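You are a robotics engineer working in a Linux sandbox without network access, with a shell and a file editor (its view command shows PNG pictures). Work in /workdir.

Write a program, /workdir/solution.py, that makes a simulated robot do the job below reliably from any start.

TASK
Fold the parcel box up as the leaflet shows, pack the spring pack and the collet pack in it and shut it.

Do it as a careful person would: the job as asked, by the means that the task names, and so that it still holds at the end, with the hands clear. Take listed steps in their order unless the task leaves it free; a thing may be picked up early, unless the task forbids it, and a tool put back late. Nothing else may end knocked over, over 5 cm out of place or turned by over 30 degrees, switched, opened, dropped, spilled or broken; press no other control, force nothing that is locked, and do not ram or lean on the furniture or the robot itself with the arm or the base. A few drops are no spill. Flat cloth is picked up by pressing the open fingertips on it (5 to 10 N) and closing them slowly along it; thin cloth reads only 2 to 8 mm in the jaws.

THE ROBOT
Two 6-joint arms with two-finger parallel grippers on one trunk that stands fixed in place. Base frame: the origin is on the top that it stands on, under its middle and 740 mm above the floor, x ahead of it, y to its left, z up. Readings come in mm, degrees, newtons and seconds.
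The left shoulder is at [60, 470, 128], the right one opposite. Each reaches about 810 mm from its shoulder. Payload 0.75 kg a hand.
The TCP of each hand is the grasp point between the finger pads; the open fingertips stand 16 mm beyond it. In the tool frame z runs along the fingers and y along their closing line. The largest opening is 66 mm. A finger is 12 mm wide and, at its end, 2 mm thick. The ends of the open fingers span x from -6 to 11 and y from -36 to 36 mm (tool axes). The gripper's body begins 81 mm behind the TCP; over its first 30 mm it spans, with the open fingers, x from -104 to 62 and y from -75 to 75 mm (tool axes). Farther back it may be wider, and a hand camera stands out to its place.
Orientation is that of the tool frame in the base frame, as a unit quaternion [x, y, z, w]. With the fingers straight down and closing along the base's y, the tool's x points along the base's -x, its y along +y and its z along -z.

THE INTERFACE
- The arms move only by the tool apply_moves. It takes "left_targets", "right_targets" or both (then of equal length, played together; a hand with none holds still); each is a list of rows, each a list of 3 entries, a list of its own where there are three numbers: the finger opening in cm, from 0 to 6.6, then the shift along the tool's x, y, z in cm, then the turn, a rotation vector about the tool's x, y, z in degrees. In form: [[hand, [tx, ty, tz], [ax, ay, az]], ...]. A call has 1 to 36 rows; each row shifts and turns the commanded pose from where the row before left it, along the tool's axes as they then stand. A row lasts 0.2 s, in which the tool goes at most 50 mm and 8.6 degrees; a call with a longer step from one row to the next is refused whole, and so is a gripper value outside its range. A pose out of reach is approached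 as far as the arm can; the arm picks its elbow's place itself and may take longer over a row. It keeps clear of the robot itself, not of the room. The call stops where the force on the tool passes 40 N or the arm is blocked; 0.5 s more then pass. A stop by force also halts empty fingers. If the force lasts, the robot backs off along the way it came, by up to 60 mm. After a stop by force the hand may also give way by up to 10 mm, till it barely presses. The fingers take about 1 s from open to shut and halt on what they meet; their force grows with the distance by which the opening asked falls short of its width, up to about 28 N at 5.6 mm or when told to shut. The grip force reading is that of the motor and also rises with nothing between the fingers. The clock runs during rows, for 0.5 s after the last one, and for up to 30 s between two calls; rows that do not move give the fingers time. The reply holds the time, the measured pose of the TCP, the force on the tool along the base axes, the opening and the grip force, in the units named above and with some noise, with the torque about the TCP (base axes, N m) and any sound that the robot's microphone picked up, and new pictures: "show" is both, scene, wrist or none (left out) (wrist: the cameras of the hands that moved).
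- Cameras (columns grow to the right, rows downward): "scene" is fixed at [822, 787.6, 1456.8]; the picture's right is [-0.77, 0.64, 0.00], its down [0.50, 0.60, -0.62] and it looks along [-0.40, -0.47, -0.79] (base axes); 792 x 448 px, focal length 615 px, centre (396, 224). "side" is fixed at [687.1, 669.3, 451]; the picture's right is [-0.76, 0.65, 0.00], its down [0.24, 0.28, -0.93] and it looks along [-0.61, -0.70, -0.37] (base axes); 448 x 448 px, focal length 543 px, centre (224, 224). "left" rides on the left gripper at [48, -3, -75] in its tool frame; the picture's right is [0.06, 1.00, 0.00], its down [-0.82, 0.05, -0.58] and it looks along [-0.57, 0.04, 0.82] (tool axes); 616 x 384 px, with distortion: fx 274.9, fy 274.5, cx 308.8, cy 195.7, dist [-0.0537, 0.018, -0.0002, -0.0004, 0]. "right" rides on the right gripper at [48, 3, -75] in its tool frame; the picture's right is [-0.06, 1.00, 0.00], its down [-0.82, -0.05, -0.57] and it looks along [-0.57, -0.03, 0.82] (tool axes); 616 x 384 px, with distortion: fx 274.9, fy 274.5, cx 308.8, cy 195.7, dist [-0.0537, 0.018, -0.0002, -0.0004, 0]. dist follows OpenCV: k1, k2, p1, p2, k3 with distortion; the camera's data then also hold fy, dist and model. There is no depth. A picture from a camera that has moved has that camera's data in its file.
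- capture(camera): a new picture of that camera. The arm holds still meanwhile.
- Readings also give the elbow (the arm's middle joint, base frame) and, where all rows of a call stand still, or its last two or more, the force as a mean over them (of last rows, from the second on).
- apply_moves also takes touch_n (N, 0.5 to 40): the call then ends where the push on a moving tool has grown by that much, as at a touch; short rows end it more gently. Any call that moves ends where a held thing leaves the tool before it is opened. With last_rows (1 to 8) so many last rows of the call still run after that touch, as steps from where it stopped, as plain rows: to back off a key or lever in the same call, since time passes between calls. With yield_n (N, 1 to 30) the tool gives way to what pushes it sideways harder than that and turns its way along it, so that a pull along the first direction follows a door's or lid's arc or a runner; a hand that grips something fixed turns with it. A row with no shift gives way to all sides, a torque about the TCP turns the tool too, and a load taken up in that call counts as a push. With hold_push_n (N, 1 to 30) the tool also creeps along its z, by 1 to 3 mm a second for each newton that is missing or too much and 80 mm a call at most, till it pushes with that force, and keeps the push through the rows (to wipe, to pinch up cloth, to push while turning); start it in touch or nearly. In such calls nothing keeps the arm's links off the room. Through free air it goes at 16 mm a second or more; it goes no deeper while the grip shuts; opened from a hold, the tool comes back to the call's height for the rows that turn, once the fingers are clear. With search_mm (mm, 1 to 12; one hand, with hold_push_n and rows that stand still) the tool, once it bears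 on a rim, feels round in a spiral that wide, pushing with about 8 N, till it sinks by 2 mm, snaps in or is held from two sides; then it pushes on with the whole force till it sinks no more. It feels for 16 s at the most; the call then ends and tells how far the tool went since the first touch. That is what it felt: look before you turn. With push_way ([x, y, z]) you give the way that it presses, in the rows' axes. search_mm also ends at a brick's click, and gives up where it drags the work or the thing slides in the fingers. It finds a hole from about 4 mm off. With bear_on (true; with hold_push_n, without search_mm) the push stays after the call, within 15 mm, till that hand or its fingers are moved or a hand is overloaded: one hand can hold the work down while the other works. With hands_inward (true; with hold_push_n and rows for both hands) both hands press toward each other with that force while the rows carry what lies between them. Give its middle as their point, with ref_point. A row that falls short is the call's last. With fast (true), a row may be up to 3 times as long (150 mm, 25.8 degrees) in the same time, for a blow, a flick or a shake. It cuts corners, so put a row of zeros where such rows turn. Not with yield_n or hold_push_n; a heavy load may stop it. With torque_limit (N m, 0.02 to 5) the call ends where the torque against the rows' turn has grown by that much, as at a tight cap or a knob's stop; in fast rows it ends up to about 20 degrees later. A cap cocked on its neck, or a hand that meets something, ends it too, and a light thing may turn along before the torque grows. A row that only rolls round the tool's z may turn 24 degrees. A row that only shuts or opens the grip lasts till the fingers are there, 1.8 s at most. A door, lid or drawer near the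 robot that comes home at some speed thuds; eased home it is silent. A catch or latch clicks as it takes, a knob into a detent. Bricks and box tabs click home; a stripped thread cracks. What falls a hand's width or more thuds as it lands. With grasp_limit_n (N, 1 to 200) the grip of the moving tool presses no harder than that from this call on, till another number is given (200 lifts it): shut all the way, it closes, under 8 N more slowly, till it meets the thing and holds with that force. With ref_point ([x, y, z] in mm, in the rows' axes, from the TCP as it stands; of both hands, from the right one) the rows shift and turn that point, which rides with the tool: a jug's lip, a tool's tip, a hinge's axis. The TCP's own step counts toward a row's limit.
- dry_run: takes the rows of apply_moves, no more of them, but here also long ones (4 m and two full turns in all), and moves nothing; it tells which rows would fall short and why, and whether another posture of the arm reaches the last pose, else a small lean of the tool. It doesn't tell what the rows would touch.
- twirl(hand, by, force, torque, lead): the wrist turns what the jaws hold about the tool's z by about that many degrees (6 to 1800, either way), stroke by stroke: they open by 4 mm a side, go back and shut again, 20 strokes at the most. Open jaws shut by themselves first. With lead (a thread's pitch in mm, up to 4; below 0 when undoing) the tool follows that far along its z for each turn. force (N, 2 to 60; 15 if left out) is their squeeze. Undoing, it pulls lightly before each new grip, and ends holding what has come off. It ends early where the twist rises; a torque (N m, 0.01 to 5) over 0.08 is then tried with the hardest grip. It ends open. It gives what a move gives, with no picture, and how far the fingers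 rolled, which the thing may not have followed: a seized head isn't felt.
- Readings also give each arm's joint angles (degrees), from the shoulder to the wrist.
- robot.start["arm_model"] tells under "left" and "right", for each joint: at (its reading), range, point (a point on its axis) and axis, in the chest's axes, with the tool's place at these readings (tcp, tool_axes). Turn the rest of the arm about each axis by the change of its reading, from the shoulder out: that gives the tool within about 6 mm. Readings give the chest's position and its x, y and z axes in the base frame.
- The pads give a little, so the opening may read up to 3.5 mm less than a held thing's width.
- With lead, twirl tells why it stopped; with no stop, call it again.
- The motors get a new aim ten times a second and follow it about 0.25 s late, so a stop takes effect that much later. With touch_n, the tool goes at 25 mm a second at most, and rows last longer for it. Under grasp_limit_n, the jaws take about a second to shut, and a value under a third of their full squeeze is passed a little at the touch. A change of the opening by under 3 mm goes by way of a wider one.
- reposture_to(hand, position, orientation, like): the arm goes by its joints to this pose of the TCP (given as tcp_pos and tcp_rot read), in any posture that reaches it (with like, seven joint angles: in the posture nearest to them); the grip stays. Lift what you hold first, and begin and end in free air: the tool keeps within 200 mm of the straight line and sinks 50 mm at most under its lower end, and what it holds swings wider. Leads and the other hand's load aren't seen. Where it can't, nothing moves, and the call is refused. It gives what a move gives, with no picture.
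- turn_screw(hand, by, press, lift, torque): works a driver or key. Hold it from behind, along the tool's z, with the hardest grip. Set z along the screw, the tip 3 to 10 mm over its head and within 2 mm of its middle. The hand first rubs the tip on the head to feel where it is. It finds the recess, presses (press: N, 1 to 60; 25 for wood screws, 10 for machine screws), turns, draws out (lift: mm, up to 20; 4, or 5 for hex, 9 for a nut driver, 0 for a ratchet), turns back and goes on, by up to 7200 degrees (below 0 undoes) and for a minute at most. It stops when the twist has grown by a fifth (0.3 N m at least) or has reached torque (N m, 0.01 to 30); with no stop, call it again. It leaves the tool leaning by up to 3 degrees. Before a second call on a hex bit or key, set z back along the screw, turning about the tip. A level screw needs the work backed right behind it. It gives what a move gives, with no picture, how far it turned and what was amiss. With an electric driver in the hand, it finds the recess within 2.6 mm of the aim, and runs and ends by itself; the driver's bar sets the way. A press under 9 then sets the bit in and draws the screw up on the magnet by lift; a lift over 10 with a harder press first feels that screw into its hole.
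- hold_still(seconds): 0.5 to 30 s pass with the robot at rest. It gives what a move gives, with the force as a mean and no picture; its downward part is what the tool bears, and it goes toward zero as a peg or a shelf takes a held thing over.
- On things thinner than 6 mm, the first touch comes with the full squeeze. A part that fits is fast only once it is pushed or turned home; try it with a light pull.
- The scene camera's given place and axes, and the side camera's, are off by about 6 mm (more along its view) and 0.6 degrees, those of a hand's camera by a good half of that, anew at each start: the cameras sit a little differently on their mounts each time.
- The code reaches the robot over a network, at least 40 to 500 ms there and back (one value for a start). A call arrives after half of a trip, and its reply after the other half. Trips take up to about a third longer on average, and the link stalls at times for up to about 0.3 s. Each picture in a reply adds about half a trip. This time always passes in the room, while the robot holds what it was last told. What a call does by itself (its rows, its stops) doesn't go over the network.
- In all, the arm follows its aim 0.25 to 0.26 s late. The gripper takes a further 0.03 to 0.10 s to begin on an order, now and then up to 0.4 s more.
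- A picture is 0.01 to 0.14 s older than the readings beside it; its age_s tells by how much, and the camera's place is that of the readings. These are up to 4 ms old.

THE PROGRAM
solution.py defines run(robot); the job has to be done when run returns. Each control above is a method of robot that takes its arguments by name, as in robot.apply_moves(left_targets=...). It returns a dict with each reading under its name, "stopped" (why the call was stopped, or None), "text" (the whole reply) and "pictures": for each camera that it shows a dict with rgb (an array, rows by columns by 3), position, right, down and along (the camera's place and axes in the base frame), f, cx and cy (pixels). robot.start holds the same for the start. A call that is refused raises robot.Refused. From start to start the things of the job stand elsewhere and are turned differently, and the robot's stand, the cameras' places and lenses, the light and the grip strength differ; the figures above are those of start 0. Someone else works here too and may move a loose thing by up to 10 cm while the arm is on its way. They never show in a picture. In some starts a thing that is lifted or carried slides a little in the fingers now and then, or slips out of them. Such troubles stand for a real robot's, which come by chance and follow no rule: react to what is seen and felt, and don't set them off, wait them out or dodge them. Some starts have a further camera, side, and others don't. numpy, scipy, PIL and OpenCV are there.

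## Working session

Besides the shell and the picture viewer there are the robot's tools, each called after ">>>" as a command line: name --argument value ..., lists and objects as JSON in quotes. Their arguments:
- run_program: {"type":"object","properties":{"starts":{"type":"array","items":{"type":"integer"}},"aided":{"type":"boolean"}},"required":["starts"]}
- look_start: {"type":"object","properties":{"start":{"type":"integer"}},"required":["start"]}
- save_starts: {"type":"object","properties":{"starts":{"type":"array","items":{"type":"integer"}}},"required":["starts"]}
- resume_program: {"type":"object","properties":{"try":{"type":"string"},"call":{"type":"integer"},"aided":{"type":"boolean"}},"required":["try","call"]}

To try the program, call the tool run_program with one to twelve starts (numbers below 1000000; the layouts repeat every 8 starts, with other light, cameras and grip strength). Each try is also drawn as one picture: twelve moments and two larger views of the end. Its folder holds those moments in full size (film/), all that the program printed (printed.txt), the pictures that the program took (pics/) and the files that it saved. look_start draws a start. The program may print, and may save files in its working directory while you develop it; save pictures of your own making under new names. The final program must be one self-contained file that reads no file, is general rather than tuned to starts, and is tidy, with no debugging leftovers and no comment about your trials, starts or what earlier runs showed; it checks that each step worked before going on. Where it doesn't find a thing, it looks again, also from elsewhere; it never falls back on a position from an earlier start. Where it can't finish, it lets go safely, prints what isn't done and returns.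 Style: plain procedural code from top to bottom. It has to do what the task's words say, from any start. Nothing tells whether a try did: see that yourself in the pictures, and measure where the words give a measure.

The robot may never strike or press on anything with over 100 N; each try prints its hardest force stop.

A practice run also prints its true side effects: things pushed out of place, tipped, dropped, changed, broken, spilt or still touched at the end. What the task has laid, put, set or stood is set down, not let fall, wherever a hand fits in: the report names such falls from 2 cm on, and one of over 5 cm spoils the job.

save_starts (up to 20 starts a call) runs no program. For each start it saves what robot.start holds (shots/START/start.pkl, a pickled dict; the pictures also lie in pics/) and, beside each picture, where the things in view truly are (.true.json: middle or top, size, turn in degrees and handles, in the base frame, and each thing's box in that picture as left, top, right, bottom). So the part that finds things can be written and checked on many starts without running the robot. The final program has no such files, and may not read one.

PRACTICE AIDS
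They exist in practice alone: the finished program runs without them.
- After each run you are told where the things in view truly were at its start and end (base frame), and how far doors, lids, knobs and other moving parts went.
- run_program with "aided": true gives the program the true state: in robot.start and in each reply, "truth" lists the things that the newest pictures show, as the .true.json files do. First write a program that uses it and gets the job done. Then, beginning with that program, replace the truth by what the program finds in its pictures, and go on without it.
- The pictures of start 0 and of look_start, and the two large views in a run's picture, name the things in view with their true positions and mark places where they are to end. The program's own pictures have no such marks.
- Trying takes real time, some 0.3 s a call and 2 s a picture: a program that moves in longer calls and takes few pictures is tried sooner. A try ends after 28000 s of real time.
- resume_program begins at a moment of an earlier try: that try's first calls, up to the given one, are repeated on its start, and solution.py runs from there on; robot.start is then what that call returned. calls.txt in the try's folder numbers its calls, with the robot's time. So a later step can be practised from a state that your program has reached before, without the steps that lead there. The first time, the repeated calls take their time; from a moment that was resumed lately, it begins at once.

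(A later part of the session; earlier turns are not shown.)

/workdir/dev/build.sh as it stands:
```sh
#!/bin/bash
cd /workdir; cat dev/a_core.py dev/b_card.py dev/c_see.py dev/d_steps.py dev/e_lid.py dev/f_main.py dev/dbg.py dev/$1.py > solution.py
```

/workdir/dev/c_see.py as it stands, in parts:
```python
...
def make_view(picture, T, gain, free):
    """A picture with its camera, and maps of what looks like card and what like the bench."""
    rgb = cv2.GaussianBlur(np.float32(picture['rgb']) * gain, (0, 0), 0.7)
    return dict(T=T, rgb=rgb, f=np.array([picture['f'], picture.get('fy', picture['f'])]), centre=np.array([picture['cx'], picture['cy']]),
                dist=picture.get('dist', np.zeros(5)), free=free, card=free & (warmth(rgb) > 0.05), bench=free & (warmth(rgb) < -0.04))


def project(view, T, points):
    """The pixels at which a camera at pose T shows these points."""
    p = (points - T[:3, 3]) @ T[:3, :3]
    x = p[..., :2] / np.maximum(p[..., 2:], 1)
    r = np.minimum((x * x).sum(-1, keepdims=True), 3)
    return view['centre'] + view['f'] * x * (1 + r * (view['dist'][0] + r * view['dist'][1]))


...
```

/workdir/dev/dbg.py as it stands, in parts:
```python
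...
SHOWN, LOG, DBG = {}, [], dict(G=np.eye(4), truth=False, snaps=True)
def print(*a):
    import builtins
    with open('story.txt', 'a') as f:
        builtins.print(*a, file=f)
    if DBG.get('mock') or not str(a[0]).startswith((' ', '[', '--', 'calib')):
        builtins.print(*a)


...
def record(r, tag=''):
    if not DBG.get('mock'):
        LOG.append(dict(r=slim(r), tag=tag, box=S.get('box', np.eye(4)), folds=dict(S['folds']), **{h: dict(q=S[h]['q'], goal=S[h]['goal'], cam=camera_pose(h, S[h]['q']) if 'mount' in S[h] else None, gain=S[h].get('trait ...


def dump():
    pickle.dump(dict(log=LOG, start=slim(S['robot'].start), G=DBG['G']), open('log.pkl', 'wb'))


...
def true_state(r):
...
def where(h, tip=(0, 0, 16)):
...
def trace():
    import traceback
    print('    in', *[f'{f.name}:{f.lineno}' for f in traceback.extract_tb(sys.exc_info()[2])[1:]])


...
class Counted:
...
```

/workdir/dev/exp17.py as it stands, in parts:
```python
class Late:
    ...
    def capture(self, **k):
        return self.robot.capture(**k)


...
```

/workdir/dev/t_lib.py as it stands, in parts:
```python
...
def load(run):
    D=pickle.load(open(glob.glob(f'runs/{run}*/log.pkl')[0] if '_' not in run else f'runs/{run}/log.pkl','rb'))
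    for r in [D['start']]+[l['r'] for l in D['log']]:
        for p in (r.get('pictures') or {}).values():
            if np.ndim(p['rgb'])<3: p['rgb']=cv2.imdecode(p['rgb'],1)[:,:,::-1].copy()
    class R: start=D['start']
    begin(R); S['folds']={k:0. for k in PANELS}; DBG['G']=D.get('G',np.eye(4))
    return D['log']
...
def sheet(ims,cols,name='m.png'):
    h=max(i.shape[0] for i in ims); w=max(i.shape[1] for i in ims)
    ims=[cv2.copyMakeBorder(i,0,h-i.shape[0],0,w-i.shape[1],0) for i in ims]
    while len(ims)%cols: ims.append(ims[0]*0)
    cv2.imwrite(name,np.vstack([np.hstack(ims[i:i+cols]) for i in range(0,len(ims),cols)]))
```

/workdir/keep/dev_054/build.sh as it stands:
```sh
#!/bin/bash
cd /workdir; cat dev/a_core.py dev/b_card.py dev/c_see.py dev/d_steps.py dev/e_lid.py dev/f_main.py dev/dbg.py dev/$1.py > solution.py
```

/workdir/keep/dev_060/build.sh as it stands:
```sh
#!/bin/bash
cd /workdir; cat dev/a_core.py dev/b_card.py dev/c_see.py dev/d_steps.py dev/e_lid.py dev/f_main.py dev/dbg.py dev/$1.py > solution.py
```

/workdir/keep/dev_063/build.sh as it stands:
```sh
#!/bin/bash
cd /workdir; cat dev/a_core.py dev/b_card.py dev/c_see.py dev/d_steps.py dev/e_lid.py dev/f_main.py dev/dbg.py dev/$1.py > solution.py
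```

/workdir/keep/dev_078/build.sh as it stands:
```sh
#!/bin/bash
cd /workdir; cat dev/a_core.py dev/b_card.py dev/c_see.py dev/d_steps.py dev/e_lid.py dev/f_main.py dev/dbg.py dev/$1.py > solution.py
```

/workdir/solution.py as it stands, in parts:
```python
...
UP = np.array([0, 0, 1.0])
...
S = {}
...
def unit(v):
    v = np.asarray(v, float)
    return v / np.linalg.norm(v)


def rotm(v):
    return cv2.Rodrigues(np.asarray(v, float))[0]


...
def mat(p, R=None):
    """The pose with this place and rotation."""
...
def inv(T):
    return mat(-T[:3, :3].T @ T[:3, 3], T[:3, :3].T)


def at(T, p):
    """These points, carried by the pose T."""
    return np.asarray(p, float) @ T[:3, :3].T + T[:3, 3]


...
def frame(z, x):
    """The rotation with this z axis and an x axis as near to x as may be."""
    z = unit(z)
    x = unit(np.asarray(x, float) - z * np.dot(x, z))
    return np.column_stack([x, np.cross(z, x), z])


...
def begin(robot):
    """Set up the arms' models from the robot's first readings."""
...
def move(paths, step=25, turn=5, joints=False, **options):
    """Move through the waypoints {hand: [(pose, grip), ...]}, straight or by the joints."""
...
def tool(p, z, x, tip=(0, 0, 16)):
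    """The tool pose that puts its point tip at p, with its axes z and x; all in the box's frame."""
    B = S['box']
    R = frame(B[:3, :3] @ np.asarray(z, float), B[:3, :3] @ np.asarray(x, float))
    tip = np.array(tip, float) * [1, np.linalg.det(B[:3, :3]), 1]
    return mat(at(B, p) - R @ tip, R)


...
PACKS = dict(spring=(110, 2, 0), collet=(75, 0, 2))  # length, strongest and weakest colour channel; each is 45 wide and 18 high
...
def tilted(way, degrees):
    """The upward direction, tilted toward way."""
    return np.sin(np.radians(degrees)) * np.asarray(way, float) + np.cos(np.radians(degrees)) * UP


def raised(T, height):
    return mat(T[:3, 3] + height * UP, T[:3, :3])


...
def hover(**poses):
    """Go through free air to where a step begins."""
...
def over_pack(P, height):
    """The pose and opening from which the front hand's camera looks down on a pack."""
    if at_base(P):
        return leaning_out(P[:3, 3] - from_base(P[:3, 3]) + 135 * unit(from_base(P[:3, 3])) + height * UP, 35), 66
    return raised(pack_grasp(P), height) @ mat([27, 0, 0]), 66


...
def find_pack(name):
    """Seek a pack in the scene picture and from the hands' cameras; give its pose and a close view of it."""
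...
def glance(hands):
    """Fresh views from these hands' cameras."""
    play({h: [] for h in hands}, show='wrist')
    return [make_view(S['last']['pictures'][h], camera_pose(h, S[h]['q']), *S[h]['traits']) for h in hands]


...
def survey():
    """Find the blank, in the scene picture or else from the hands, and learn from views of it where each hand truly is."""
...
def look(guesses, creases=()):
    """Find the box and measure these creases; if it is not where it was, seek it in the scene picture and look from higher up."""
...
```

View /workdir/m.png

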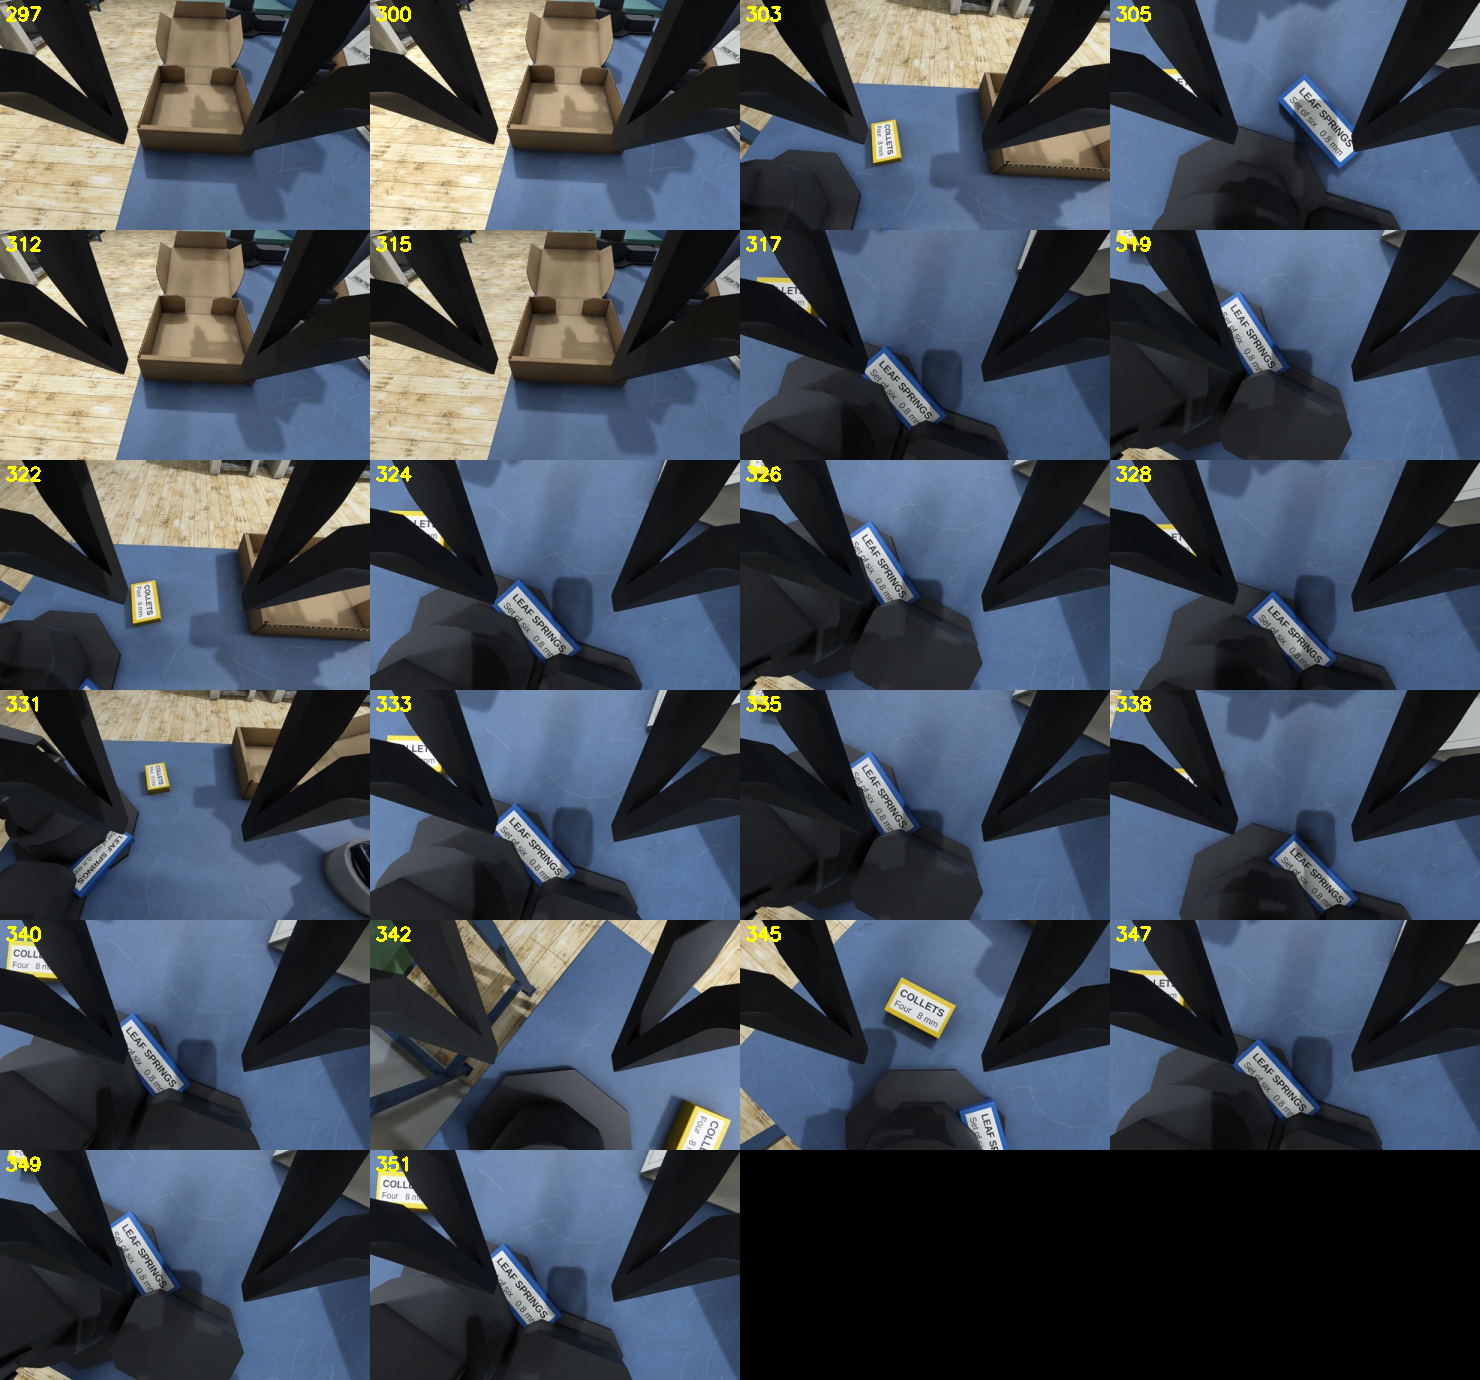

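```bash
cd /workdir; cat dev/dbg.py; cat dev/t_hook.py | head -45; cat runs/082_start93/pics/338_left.json | head -30
```

```text
import pickle, sys
np.set_printoptions(suppress=True, linewidth=200, precision=1)
SHOWN, LOG, DBG = {}, [], dict(G=np.eye(4), truth=False, snaps=True)


def print(*a):
    import builtins
    with open('story.txt', 'a') as f:
        builtins.print(*a, file=f)
    if DBG.get('mock') or not str(a[0]).startswith((' ', '[', '--', 'calib')):
        builtins.print(*a)


def slim(r):
    pics = {c: {**p, 'rgb': cv2.imencode('.jpg', np.asarray(p['rgb'])[:, :, ::-1], [cv2.IMWRITE_JPEG_QUALITY, 97 if c != 'scene' else 85, cv2.IMWRITE_JPEG_SAMPLING_FACTOR, 0x111111])[1]} for c, p in (r.get('pictures') or {}).items()}
    return {**r, 'pictures': pics}


def record(r, tag=''):
    if not DBG.get('mock'):
        LOG.append(dict(r=slim(r), tag=tag, box=S.get('box', np.eye(4)), folds=dict(S['folds']), **{h: dict(q=S[h]['q'], goal=S[h]['goal'], cam=camera_pose(h, S[h]['q']) if 'mount' in S[h] else None, gain=S[h].get('traits', [None])[0], true=true_pose(h), aim=goal(h)) for h in HANDS}))


def dump():
    pickle.dump(dict(log=LOG, start=slim(S['robot'].start), G=DBG['G']), open('log.pkl', 'wb'))


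def key_of(n, mirror):
    w = n.replace('parcel box ', '').split()
    s = (1 if w[0] == 'left' else -1) * mirror
    if w[0] in ('left', 'right'):
        return ('side', s) if w[1] == 'side' else ('wing', s) if w[-1] == 'wing' else ('ear', s, 1 if w[1] == 'front' else -1)
    return {'front wall': 'front', 'wall top': 'top', 'inner wall': 'inner', 'back wall': 'back', 'lid': 'lid', 'lid flap': 'flap'}.get(' '.join(w))


def short(k):
    return k if isinstance(k, str) else k[0][0] + ''.join('+' if x > 0 else '-' for x in k[1:])


def true_state(r):
    things = {t['name']: t for t in r.get('truth') or []}
    P, Q = [], []
    for n, p in (('', (0, 0)), (' left side', (-91.2, 0)), (' right side', (91.2, 0)), (' front wall', (0, -96.6)), (' back wall', (0, 96.6))):
        t = things.get('parcel box' + n)
        if t:
            P.append(p); Q.append(t['pivot' if n else 'centre'][:2])
    B = None
    if len(P) > 1:
        P, Q = np.array(P) @ [1, 1j], np.array(Q) @ [1, 1j]
        yaw = np.angle(((Q - Q.mean()) * np.conj(P - P.mean())).sum())
        c = Q.mean() - P.mean() * np.exp(1j * yaw)
        B = DBG['G'] @ plan_frame(c.real, c.imag, yaw)
    mirror = round(np.linalg.det((S['box'] if B is None else B)[:3, :3]))
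    return B, {key_of(n, mirror): t['now'] for n, t in things.items() if 'now' in t and n.startswith('parcel box ')}, things


def box_err(B, T):
    D = inv(T) @ B
    return np.r_[D[:2, 3], np.degrees(np.arctan2(D[1, 0], D[0, 0]))]


def changes(folds):
    new = {k: v for k, v in folds.items() if abs(v - SHOWN.get(k, 0)) > 2.5}
    SHOWN.update(new)
    return sorted(f'{short(k)}={v:.0f}' for k, v in new.items())


def snap(tag='', cam='scene'):
    if DBG.get('mock') or not DBG['snaps']:
        return
    r = S['robot'].capture(camera=cam)
    record(r, tag)
    B, folds, things = true_state(r)
    tilt = things.get('parcel box', {}).get('tilt')
    print(f"  [{len(LOG)}] {tag}", '' if B is None else box_err(B, S['box']), f'tilt{tilt}' if tilt else '', *changes(folds), *[l for l in S['last']['text'].split('\n') if 'heard' in l.lower()])


def calibrated(n):
    B = true_state(S['last'])[0]
    if B is not None:
        DBG['G'] = S['box'] @ inv(B)
    print('calibrated', n, S['box'][:2, 3], *[np.degrees(S[h]['off']) for h in HANDS])


def mock_folds(**k):
    if DBG.get('mock'):
        S['folds'].update(k)


def looked(creases, q, box, fit, expected):
    B, folds, things = true_state(S['last'])
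    LOG[-1].update(tag='look', creases=list(creases), expected=expected)
    print(f"[{len(LOG)}] t={S['last']['t']:.0f} look q{q:.2f}", box[:2, 3], f'moved{box_err(box, expected[1])}' if B is None else f"err{box_err(box, B)} moved{box_err(B, expected[1])}", *[f"{short(k)}:{fit[k]:.0f}" + (f"/{folds[k]:.0f}" if k in folds else '') for k in creases], '|', *changes(folds))
    if DBG['truth'] and B is not None:
        box[:] = B
        fit.update(folds)


def where(h, tip=(0, 0, 16)):
    if DBG.get('mock'):
        return
    B = S['box']
    tip = np.array(tip, float) * [1, np.linalg.det(B[:3, :3]), 1]
    g = at(inv(B), at(fk(S[h], S[h]['goal'])[0], tip))
    p = at(inv(B), at(true_pose(h), tip))
    print(f"      {h[0]} at{p} off{p - g} F{np.array(S['last'][h + '_wrist_force']) @ B[:3, :3]} g{S['last'][h + '_grip_width']}")


def packed(name, clear, P):
    t = true_state(S['last'])[2].get(name + ' pack') if not DBG.get('mock') else None
    LOG[-1].update(tag='pack ' + name)
    print(f'  [{len(LOG)}] {name} clear {clear:.2f}', P if P is None else P[:3, 3], P if P is None else round(np.degrees(np.arctan2(P[1, 0], P[0, 0]))), t and (at(DBG['G'], t['centre']), t.get('turn', t.get('yaw')), t.get('tilt')))


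def trace():
    import traceback
    print('    in', *[f'{f.name}:{f.lineno}' for f in traceback.extract_tb(sys.exc_info()[2])[1:]])


def edge(tag, h, name, along, width, sign):
    if DBG.get('mock'):
        return
    B, f, things = true_state(S['last'])
    if name not in f:
        return
    out = np.array([*PANELS[name][2], 0.0])
    e, way = on_panel(name, f, along, width, -1)
    n = np.cross(np.cross(out, UP), way)
    p = at(inv(S['box'] if B is None else B) @ true_pose(h), np.array([3, sign * S[h]['grip'] / 2 * np.linalg.det(S['box'][:3, :3]), 16]))
    F = lambda h: (np.array(S["last"][h + "_wrist_force"]) @ S["box"][:3, :3]).round()
    print(f'  {short(name)} {tag} r{(p - e) @ way:5.1f} n{(p - e) @ n:4.1f} F{F(h)} H{F([k for k in HANDS if k != h][0])}', *[f'{short(k)}={v:.0f}' for k, v in f.items() if abs(v) > 0.6 and (k == name or isinstance(k, str))], '' if B is None else box_err(B, S['box']))


class Counted:
    def __init__(self, robot, n=0):
        self.robot, self.n, self.start, self.Refused = robot, n, robot.start, robot.Refused

    def __getattr__(self, name):
        def call(**k):
            self.n += 1
            return getattr(self.robot, name)(**k)
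        return call


def checkpoint(i):
    if not DBG.get('mock'):
        pickle.dump(dict(S={k: v for k, v in S.items() if k not in ('robot', 'last', 'dbg')}, G=DBG['G'], n=S['robot'].n, i=i), open(f'ck{i}.pkl', 'wb'))


def restore(robot, blob):
    import base64
    ck = pickle.loads(base64.b64decode(blob))
    S.update(ck['S'], robot=Counted(robot, ck['n']), last=robot.start)
    DBG['G'] = ck['G']
    S.setdefault('packed', {}); S.setdefault('fallen', False)
    return ck['i'] + globals().get('SKIP', 0)


def fault(h, grasp, gate, put):
    """Drop the pack on purpose at the next listed b."""
    if globals().get('DROPS'):
        t = DROPS.pop(0)
        if t is not None:
            move({h: [(raised(T, 75), 0) for T in (grasp, gate, tool([0, t, 6], -UP, [-1, 0, 0], (3, 0, 16)))]})
            move({h: [(None, 52)]}, rest=2)
            move({h: [(None, 0)]}, rest=2)
            check_grip(h, 40, 48)


def tips(tag):
    """Fingertips (a, l, d) in the lid's true frame."""
    if DBG.get('mock'):
        return
    r = S['robot'].capture(camera='scene')
    record(r, tag)
    B, f, things = true_state(r)
    SHOWN.update(f)
    L = inv((S['box'] if B is None else B) @ lid_frame(SHOWN['back'], SHOWN['lid']))
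    m = np.linalg.det(S['box'][:3, :3])
    pts = [at(L @ true_pose(h), [3, y * S['last'][h + '_grip_width'] / 2, 16]) * [1, 1, -1] for h, y in ((S['F'], 0), (S['K'], 1), (S['K'], -1))]
    pts[1:] = sorted(pts[1:], key=lambda p: -p[0])
    print(f'  {tag:8s}', '' if B is None else box_err(B, S['box']), f"t{things.get('parcel box', {}).get('tilt')}", *[f'{short(k)}={SHOWN[k]:.0f}' for k in ('back', 'lid', ('wing', 1), ('wing', -1))], *[p.round().astype(int) for p in pts])
"""Quasi-static test: a paddle sweeps round the base and pushes a pack's protruding end."""
import numpy as np
rng=np.random.default_rng(1)
def corners(c,a,L): return c+np.exp(1j*a)*np.array([L+22.5j,L-22.5j,-L-22.5j,-L+22.5j])
def push(c,a,L,path,mu):
    rho2=(L*L+22.5**2)/3*0.85
    for p0,p1 in zip(path,path[1:]):
        u=p1/abs(p1); e=np.exp(1j*a); cont=[]
        q=(p1-c)/e
        dx,dy=L-abs(q.real),22.5-abs(q.imag)
        if dx>0 and dy>0:
            n=-np.sign(q.real)*e if dx<dy else -1j*np.sign(q.imag)*e
            cont.append((min(dx,dy),p1,n))
        t=1j*u*np.sign(((p1-p0)/(1j*u)).real)
        for k in corners(c,a,L):
            r=((k-p1)/u).real; s=((k-p1)/t).real
            if 0.5<r<22 and -2<s<0: cont.append((-s,k,t))
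        if not cont: continue
        d,p,n=max(cont,key=lambda x:x[0]); r=p-c; v=p1-p0
        v=v+n*(d-(v/n).real)
        w=np.array([-r.imag,r.real]); M=np.eye(2)+np.outer(w,w)/rho2
        f=np.linalg.solve(M,[v.real,v.imag]); f=complex(*f)/n
        if f.real<=0 or abs(f.imag)>mu*f.real:
            g=(1+1j*mu*np.sign(f.imag))*n; m=complex(*(M@[g.real,g.imag]))
            if (m/n).real<=0.05: continue
            f=g*d/(m/n).real
        else: f=f*n
        c+=f; a+=(w@[f.real,f.imag])/rho2
    return c,a
cases=[]
while len(cases)<150:
    L=rng.choice([55,55,37.5]); d=rng.uniform(50,125); a=np.pi/2+rng.uniform(-1,1)*np.radians(60); c=d+0j
    far=abs(corners(c,a,L)).max()
    if 108<far<145: cases.append((c,a,L,far))
for mu in (0.5,1.2):
  for sweep,spiral in ((20,0),(35,0),(50,0),(70,0),(35,15),(50,15),(50,30)):
    res=[]
    for c,a,L,far in cases:
        K=corners(c,a,L); k=K[abs(K).argmax()]; s=-np.sign(np.angle(k))
        th=np.arange(-30,sweep,0.25); path=(103+spiral*np.clip(th/sweep,0,1))*np.exp(1j*(np.angle(k)+s*np.radians(th)))
        c2,a2=push(c,a,L,path,mu); res.append((far,abs(corners(c2,a2,L)).max(),abs(c2)))
    res=np.array(res)
    print(mu,sweep,spiral,*[f'| far{lo}: gain {np.percentile((res[:,1]-res[:,0])[m],[10,50]).round()} d {np.percentile(res[m,2],[10,50]).round()}' for lo,hi in((108,116),(116,130),(130,145)) for m in [(res[:,0]>lo)&(res[:,0]<hi)]])
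{"position": [47.4, 323.2, 221.3], "right": [0.9558, 0.292, 0.0343], "down": [0.2907, -0.9561, 0.0356], "along": [0.0432, -0.0239, -0.9988], "f": 274.9, "cx": 308.8, "cy": 195.7, "fy": 274.5, "dist": [-0.0537, 0.018, -0.0002, -0.0004, 0], "model": "radial", "age_s": 0.092}
```

```bash
cd /workdir; cat > dev/exp24.py <<'E'


def tp(tag):
    r = S['robot'].capture(camera='scene'); record(r, tag)
    r2 = S['robot'].capture(camera=S['F']); record(r2, tag)
    things = {**true_state(r)[2], **true_state(r2)[2]}
    print('  ', tag, *[(n[:3], at(DBG['G'], things[n + ' pack']['centre']), things[n + ' pack']['yaw'], things[n + ' pack']['tilt']) for n in PACKS if n + ' pack' in things], S['last'][S['F'] + '_wrist_force'], S['last'][S['F'] + '_grip_width'])


def run(robot):
    try:
        begin(Counted(robot))
        survey()
        look([S['folds']])
        h = S['F']
        print(' shoulder', S[h]['pt'][0])
        o = S[h]['pt'][0] * [1, 1, 0]
        for az in (-130, -90):
            hover(F=over_pack(mat(o + 80 * np.array([np.cos(np.radians(az)), np.sin(np.radians(az)), 0])), 115))
            glance([h])
        P, _ = find_pack('spring')
        Q, _ = find_pack('collet')
        B = inv(S['box'])
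        out = (B @ Q)[:3, 0] * np.copysign(1, (B @ Q)[0, 0])
        grasp = tool((B @ Q)[:3, 3] + 5 * UP + 22 * out, -tilted(out, 25), -out, (3, 0, 16))
        Q = mat(Q[:3, 3], frame(UP, -S['box'][:3, :3] @ out))
        G = inv(Q) @ grasp
        move({h: [(raised(grasp, 30), 60)]}, free=[h])
        move({h: [(grasp, 60)]}, step=5)
        move({h: [(None, 0)]}, rest=3)
        move({h: [(raised(grasp, 60), 0)]})
        tp('lifted')

        def held(p, way, pitch=0):
            return mat(p, frame(UP, way) @ rotm([0, np.radians(pitch), 0])) @ mat([-37.5, 0, 0]) @ G, 0
        u = P[:3, 0] * np.sign(P[0, 0]); v = P[:3, 1] * np.sign(P[1, 1])
        c = P[:3, 3] + 25 * u
        way = unit(v - 0.6 * u)
        hover(F=held(c + 70 * UP, way, 6))
        move({h: [held(c + 26 * UP, way, 6)]}, free=[h], rest=2)
        tp('above')
        for z in (16, 13):
            move({h: [held(c + z * UP, way, 6)]}, step=3, rest=2)
            tp(f'press{z}'); where(h)
            move({h: [held(c + z * UP - 12 * way, way, 6)]}, step=3, rest=2)
            tp('dragged'); where(h)
            move({h: [held(c + 26 * UP, way, 6)]}, step=6, rest=2)
        e = P[:3, 3] + (55 + 22.5 + 6) * u - 7.5 * v
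        move({h: [held(e + 30 * UP, v, 6)]}, free=[h])
        move({h: [held(e + 11 * UP, v, 6)]}, step=5, rest=2)
        tp('beside'); where(h)
        for d in (16, 26, 36, 46):
            move({h: [held(e + 11 * UP - d * u, v, 6)]}, step=3, rest=2)
            tp(f'push{d}')
    except (Stuck, Mishap) as e:
        print('STUCK', e); trace()
    finally:
        dump()
E
dev/build.sh exp24
```

```text
(no output)
```

>>> run_program --starts '[2]' --aided true

```text
start 2: the program ran to its end; ended at 121 s after 65 calls; force stops 0; side effects: spares collets is still touched; picture: runs/083_start2/film.png
truly, at the start (base frame, mm): parcel box middle [190.0, -6.0, 2.0], turned 177.0 degrees; spring pack middle [42.0, 240.0, 9.0], turned -176.0 degrees; parcel box inside top [190.0, -8.0, 3.0], turned 177.0 degrees; collet pack middle [198.0, 307.0, 9.0], turned -153.0 degrees; parcel box left lid wing middle [284.0, -257.0, 2.0], turned to 0.0 degrees (shut 90.0, open 0.0); parcel box lid flap middle [170.0, -360.0, 2.0], turned to 0.0 degrees (shut 90.0, open 0.0); parcel box inner wall middle [201.0, 176.0, 2.0], turned to -0.0 degrees (shut 90.0, open 0.0); parcel box lid middle [176.0, -247.0, 2.0], turned to 0.0 degrees (shut 90.0, open 0.0); parcel box wall top middle [199.0, 147.0, 2.0], turned to -0.0 degrees (shut 90.0, open 0.0); parcel box left front ear middle [315.0, 110.0, 2.0], turned to -0.0 degrees (shut 90.0, open 0.0); parcel box front wall middle [197.0, 117.0, 2.0], turned to -0.0 degrees (shut 90.0, open 0.0); parcel box left back ear middle [301.0, -135.0, 2.0], turned to 0.0 degrees (shut 90.0, open 0.0); parcel box right front ear middle [79.0, 123.0, 2.0], turned to -0.0 degrees (shut 90.0, open 0.0); parcel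 box right lid wing middle [68.0, -244.0, 2.0], turned to 0.0 degrees (shut 90.0, open 0.0)
truly, at the end (base frame, mm): parcel box middle [190.0, -6.0, 2.0], turned 177.0 degrees; spring pack middle [31.0, 224.0, 9.0], turned -176.0 degrees; parcel box inside top [190.0, -8.0, 3.0], turned 177.0 degrees; collet pack middle [83.0, 199.0, 27.0], turned 95.0 degrees; parcel box right front ear middle [79.0, 123.0, 2.0], turned to -0.0 degrees (shut 90.0, open 0.0); parcel box inner wall middle [201.0, 176.0, 2.0], turned to -0.0 degrees (shut 90.0, open 0.0); parcel box wall top middle [199.0, 147.0, 2.0], turned to -0.0 degrees (shut 90.0, open 0.0); parcel box front wall middle [197.0, 117.0, 2.0], turned to -0.0 degrees (shut 90.0, open 0.0); parcel box right side middle [72.0, 1.0, 2.0], turned to 0.0 degrees (shut 90.0, open 0.0); parcel box lid middle [176.0, -247.0, 2.0], turned to 0.0 degrees (shut 90.0, open 0.0); parcel box back wall middle [183.0, -129.0, 2.0], turned to -0.0 degrees (shut 90.0, open 0.0); parcel box left lid wing middle [284.0, -257.0, 2.0], turned to 0.0 degrees (shut 90.0, open 0.0); parcel box left back ear middle [301.0, -135.0, 2.0], turned to 0.0 degrees (shut 90.0, open 0.0); parcel box right lid wing middle [68.0, -244.0, 2.0], turned to 0.0 degrees (shut 90.0, open 0.0); parcel box left front ear middle [315.0, 110.0, 2.0], turned to -0.0 degrees (shut 90.0, open 0.0); parcel box right back ear middle [65.0, -121.0, 2.0], turned to 0.0 degrees (shut 90.0, open 0.0)
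truly, parts that move: parcel box left lid wing turns from 90 (shut) to 0 (open) degrees: 0 at the start, 0 to 0 on the way, 0 at the end; parcel box lid flap turns from 90 (shut) to 0 (open) degrees: 0 at the start, 0 to 0 on the way, 0 at the end; parcel box inner wall turns from 90 (shut) to 0 (open) degrees: -0 at the start, -0 to -0 on the way, -0 at the end; parcel box lid turns from 90 (shut) to 0 (open) degrees: 0 at the start, 0 to 0 on the way, 0 at the end; parcel box wall top turns from 90 (shut) to 0 (open) degrees: -0 at the start, -0 to -0 on the way, -0 at the end; parcel box left front ear turns from 90 (shut) to 0 (open) degrees: -0 at the start, -0 to -0 on the way, -0 at the end; parcel box front wall turns from 90 (shut) to 0 (open) degrees: -0 at the start, -0 to -0 on the way, -0 at the end; parcel box left back ear turns from 90 (shut) to 0 (open) degrees: 0 at the start, 0 to 0 on the way, 0 at the end
```

```bash
cd /workdir; cat runs/083_start2/story.txt | cut -c1-220; cat > dev/t_base.py <<'E'
import sys; sys.path.insert(0,'dev')
from t_lib import *
L=load('083_start2')
ims=[]
ls=[l for l in L if 'left' in (l['r'].get('pictures') or {})][8:10]
o=np.array([60,470.,0])
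for l in ls:
    p=l['r']['pictures']['left']; v=make_view(p,l['left']['cam'],np.float32(1.8),np.ones((384,616),bool))
    print(v['T'][:3,3]-o)
    for z in (10,):
        g=np.stack(np.meshgrid(np.arange(-220,140,.5),np.arange(100,-180,-.5),[z]),-1)[:,:,0]+o
        im=np.uint8(np.clip(cv2.remap(v['rgb'],np.float32(project(v,v['T'],g)),None,cv2.INTER_LINEAR),0,255))[:,:,::-1].copy()
        for r in (50,75,100,125): cv2.circle(im,(440,200),2*r,(0,255,255),1)
        for y in (-50,): cv2.line(im,(0,200-2*y),(720,200-2*y),(0,0,255),1)
        ims.append(im)
for l in [l for l in L if l['tag'] in ('press13','push46') and 'left' in l['r']['pictures']]: ims.append(l['r']['pictures']['left']['rgb'][::-1,::-1,::-1])
sheet(ims,2)
E
python3 dev/t_base.py
```

```text
calibrated 7 [191.  -5.] [-0.4  0.2 -0.  -0.4  0.8  2. ] [-0.1 -0.3  0.1  1.4 -1.   2.5]
[11] t=43 look q0.60 [191.5  -5.1] err[ 0.6 -0.1 -0. ] moved[ 0.  0. -0.] |
 shoulder [ 59.9 470.4  80.2]
  [20] spring clear 1.13 [ 40.6 239.5   0. ] 5 (array([ 41.3, 239.9,   9. ]), -176.0, 0)
  [25] collet clear 1.18 [197.1 308.3   0. ] 28 (array([196.9, 307.7,   9. ]), -153.0, 0)
   lifted ('spr', array([ 41.3, 239.9,   9. ]), -176.0, 0) ('col', array([195.9, 308.7,  68. ]), -153.0, 0) [0.3, 0.7, -6.8] 44.1
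   above ('spr', array([ 41.3, 239.9,   9. ]), -176.0, 0) ('col', array([ 86.4, 212.1,  38. ]), 125.0, 6) [-0.8, -1.3, 2.6] 44.1
   press16 ('spr', array([ 41.3, 239.9,   9. ]), -176.0, 0) ('col', array([ 86.4, 211.1,  30. ]), 125.0, 5) [1.1, -0.8, 8.4] 44.1
      l at[-100.6  191.3   28. ] off[-0.6 -0.9  1.8] F[ 1.1 -0.7  8.4] g44.1
   dragged ('spr', array([ 46.3, 233.9,   9. ]), -177.0, 0) ('col', array([ 93.5, 203.2,  30. ]), 125.0, 4) [-3.2, 7.1, -0.2] 44.1
      l at[-92.4 182.6  26.8] off[ 0.1 -0.2  0.6] F[-3.6  6.9 -0.2] g44.1
   press13 ('spr', array([ 46.3, 233.9,   9. ]), -177.0, 0) ('col', array([ 86.4, 211.1,  29. ]), 125.0, 3) [1.3, -1.7, 9.0] 44.1
      l at[-100.   191.3   25.7] off[-0.  -0.9  2.5] F[ 1.4 -1.6  9. ] g44.1
   dragged ('spr', array([ 51.3, 227.9,   9. ]), -178.0, 0) ('col', array([ 92.5, 203.2,  28. ]), 126.0, 2) [-4.7, 7.5, 2.2] 44.1
      l at[-93.3 183.5  24.4] off[-0.9  0.7  1.2] F[-5.1  7.2  2.2] g44.1
   beside ('spr', array([ 51.3, 227.9,   9. ]), -178.0, 0) ('col', array([127.5, 203.4,  28. ]), 94.0, 2) [0.3, -1.6, 7.7] 44.1
      l at[-70.9 179.7  24.1] off[ 0.2 -0.1  2.9] F[ 0.4 -1.6  7.7] g44.1
   push16 ('spr', array([ 39.4, 225.9,   9. ]), -177.0, 0) ('col', array([114.5, 202.3,  27. ]), 94.0, 0) [3.8, -6.9, 2.6] 44.1
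   push26 ('spr', array([ 30.4, 223.8,   9. ]), -176.0, 0) ('col', array([102.5, 201.2,  27. ]), 94.0, 0) [1.3, -6.3, -1.9] 44.1
   push36 ('spr', array([ 30.4, 223.8,   9. ]), -176.0, 0) ('col', array([ 92.5, 200.2,  27. ]), 95.0, 1) [2.5, -7.6, -2.1] 44.1
   push46 ('spr', array([ 30.4, 223.8,   9. ]), -176.0, 0) ('col', array([ 82.5, 199.1,  27. ]), 95.0, 1) [1.2, -7.8, -2.5] 44.1
```

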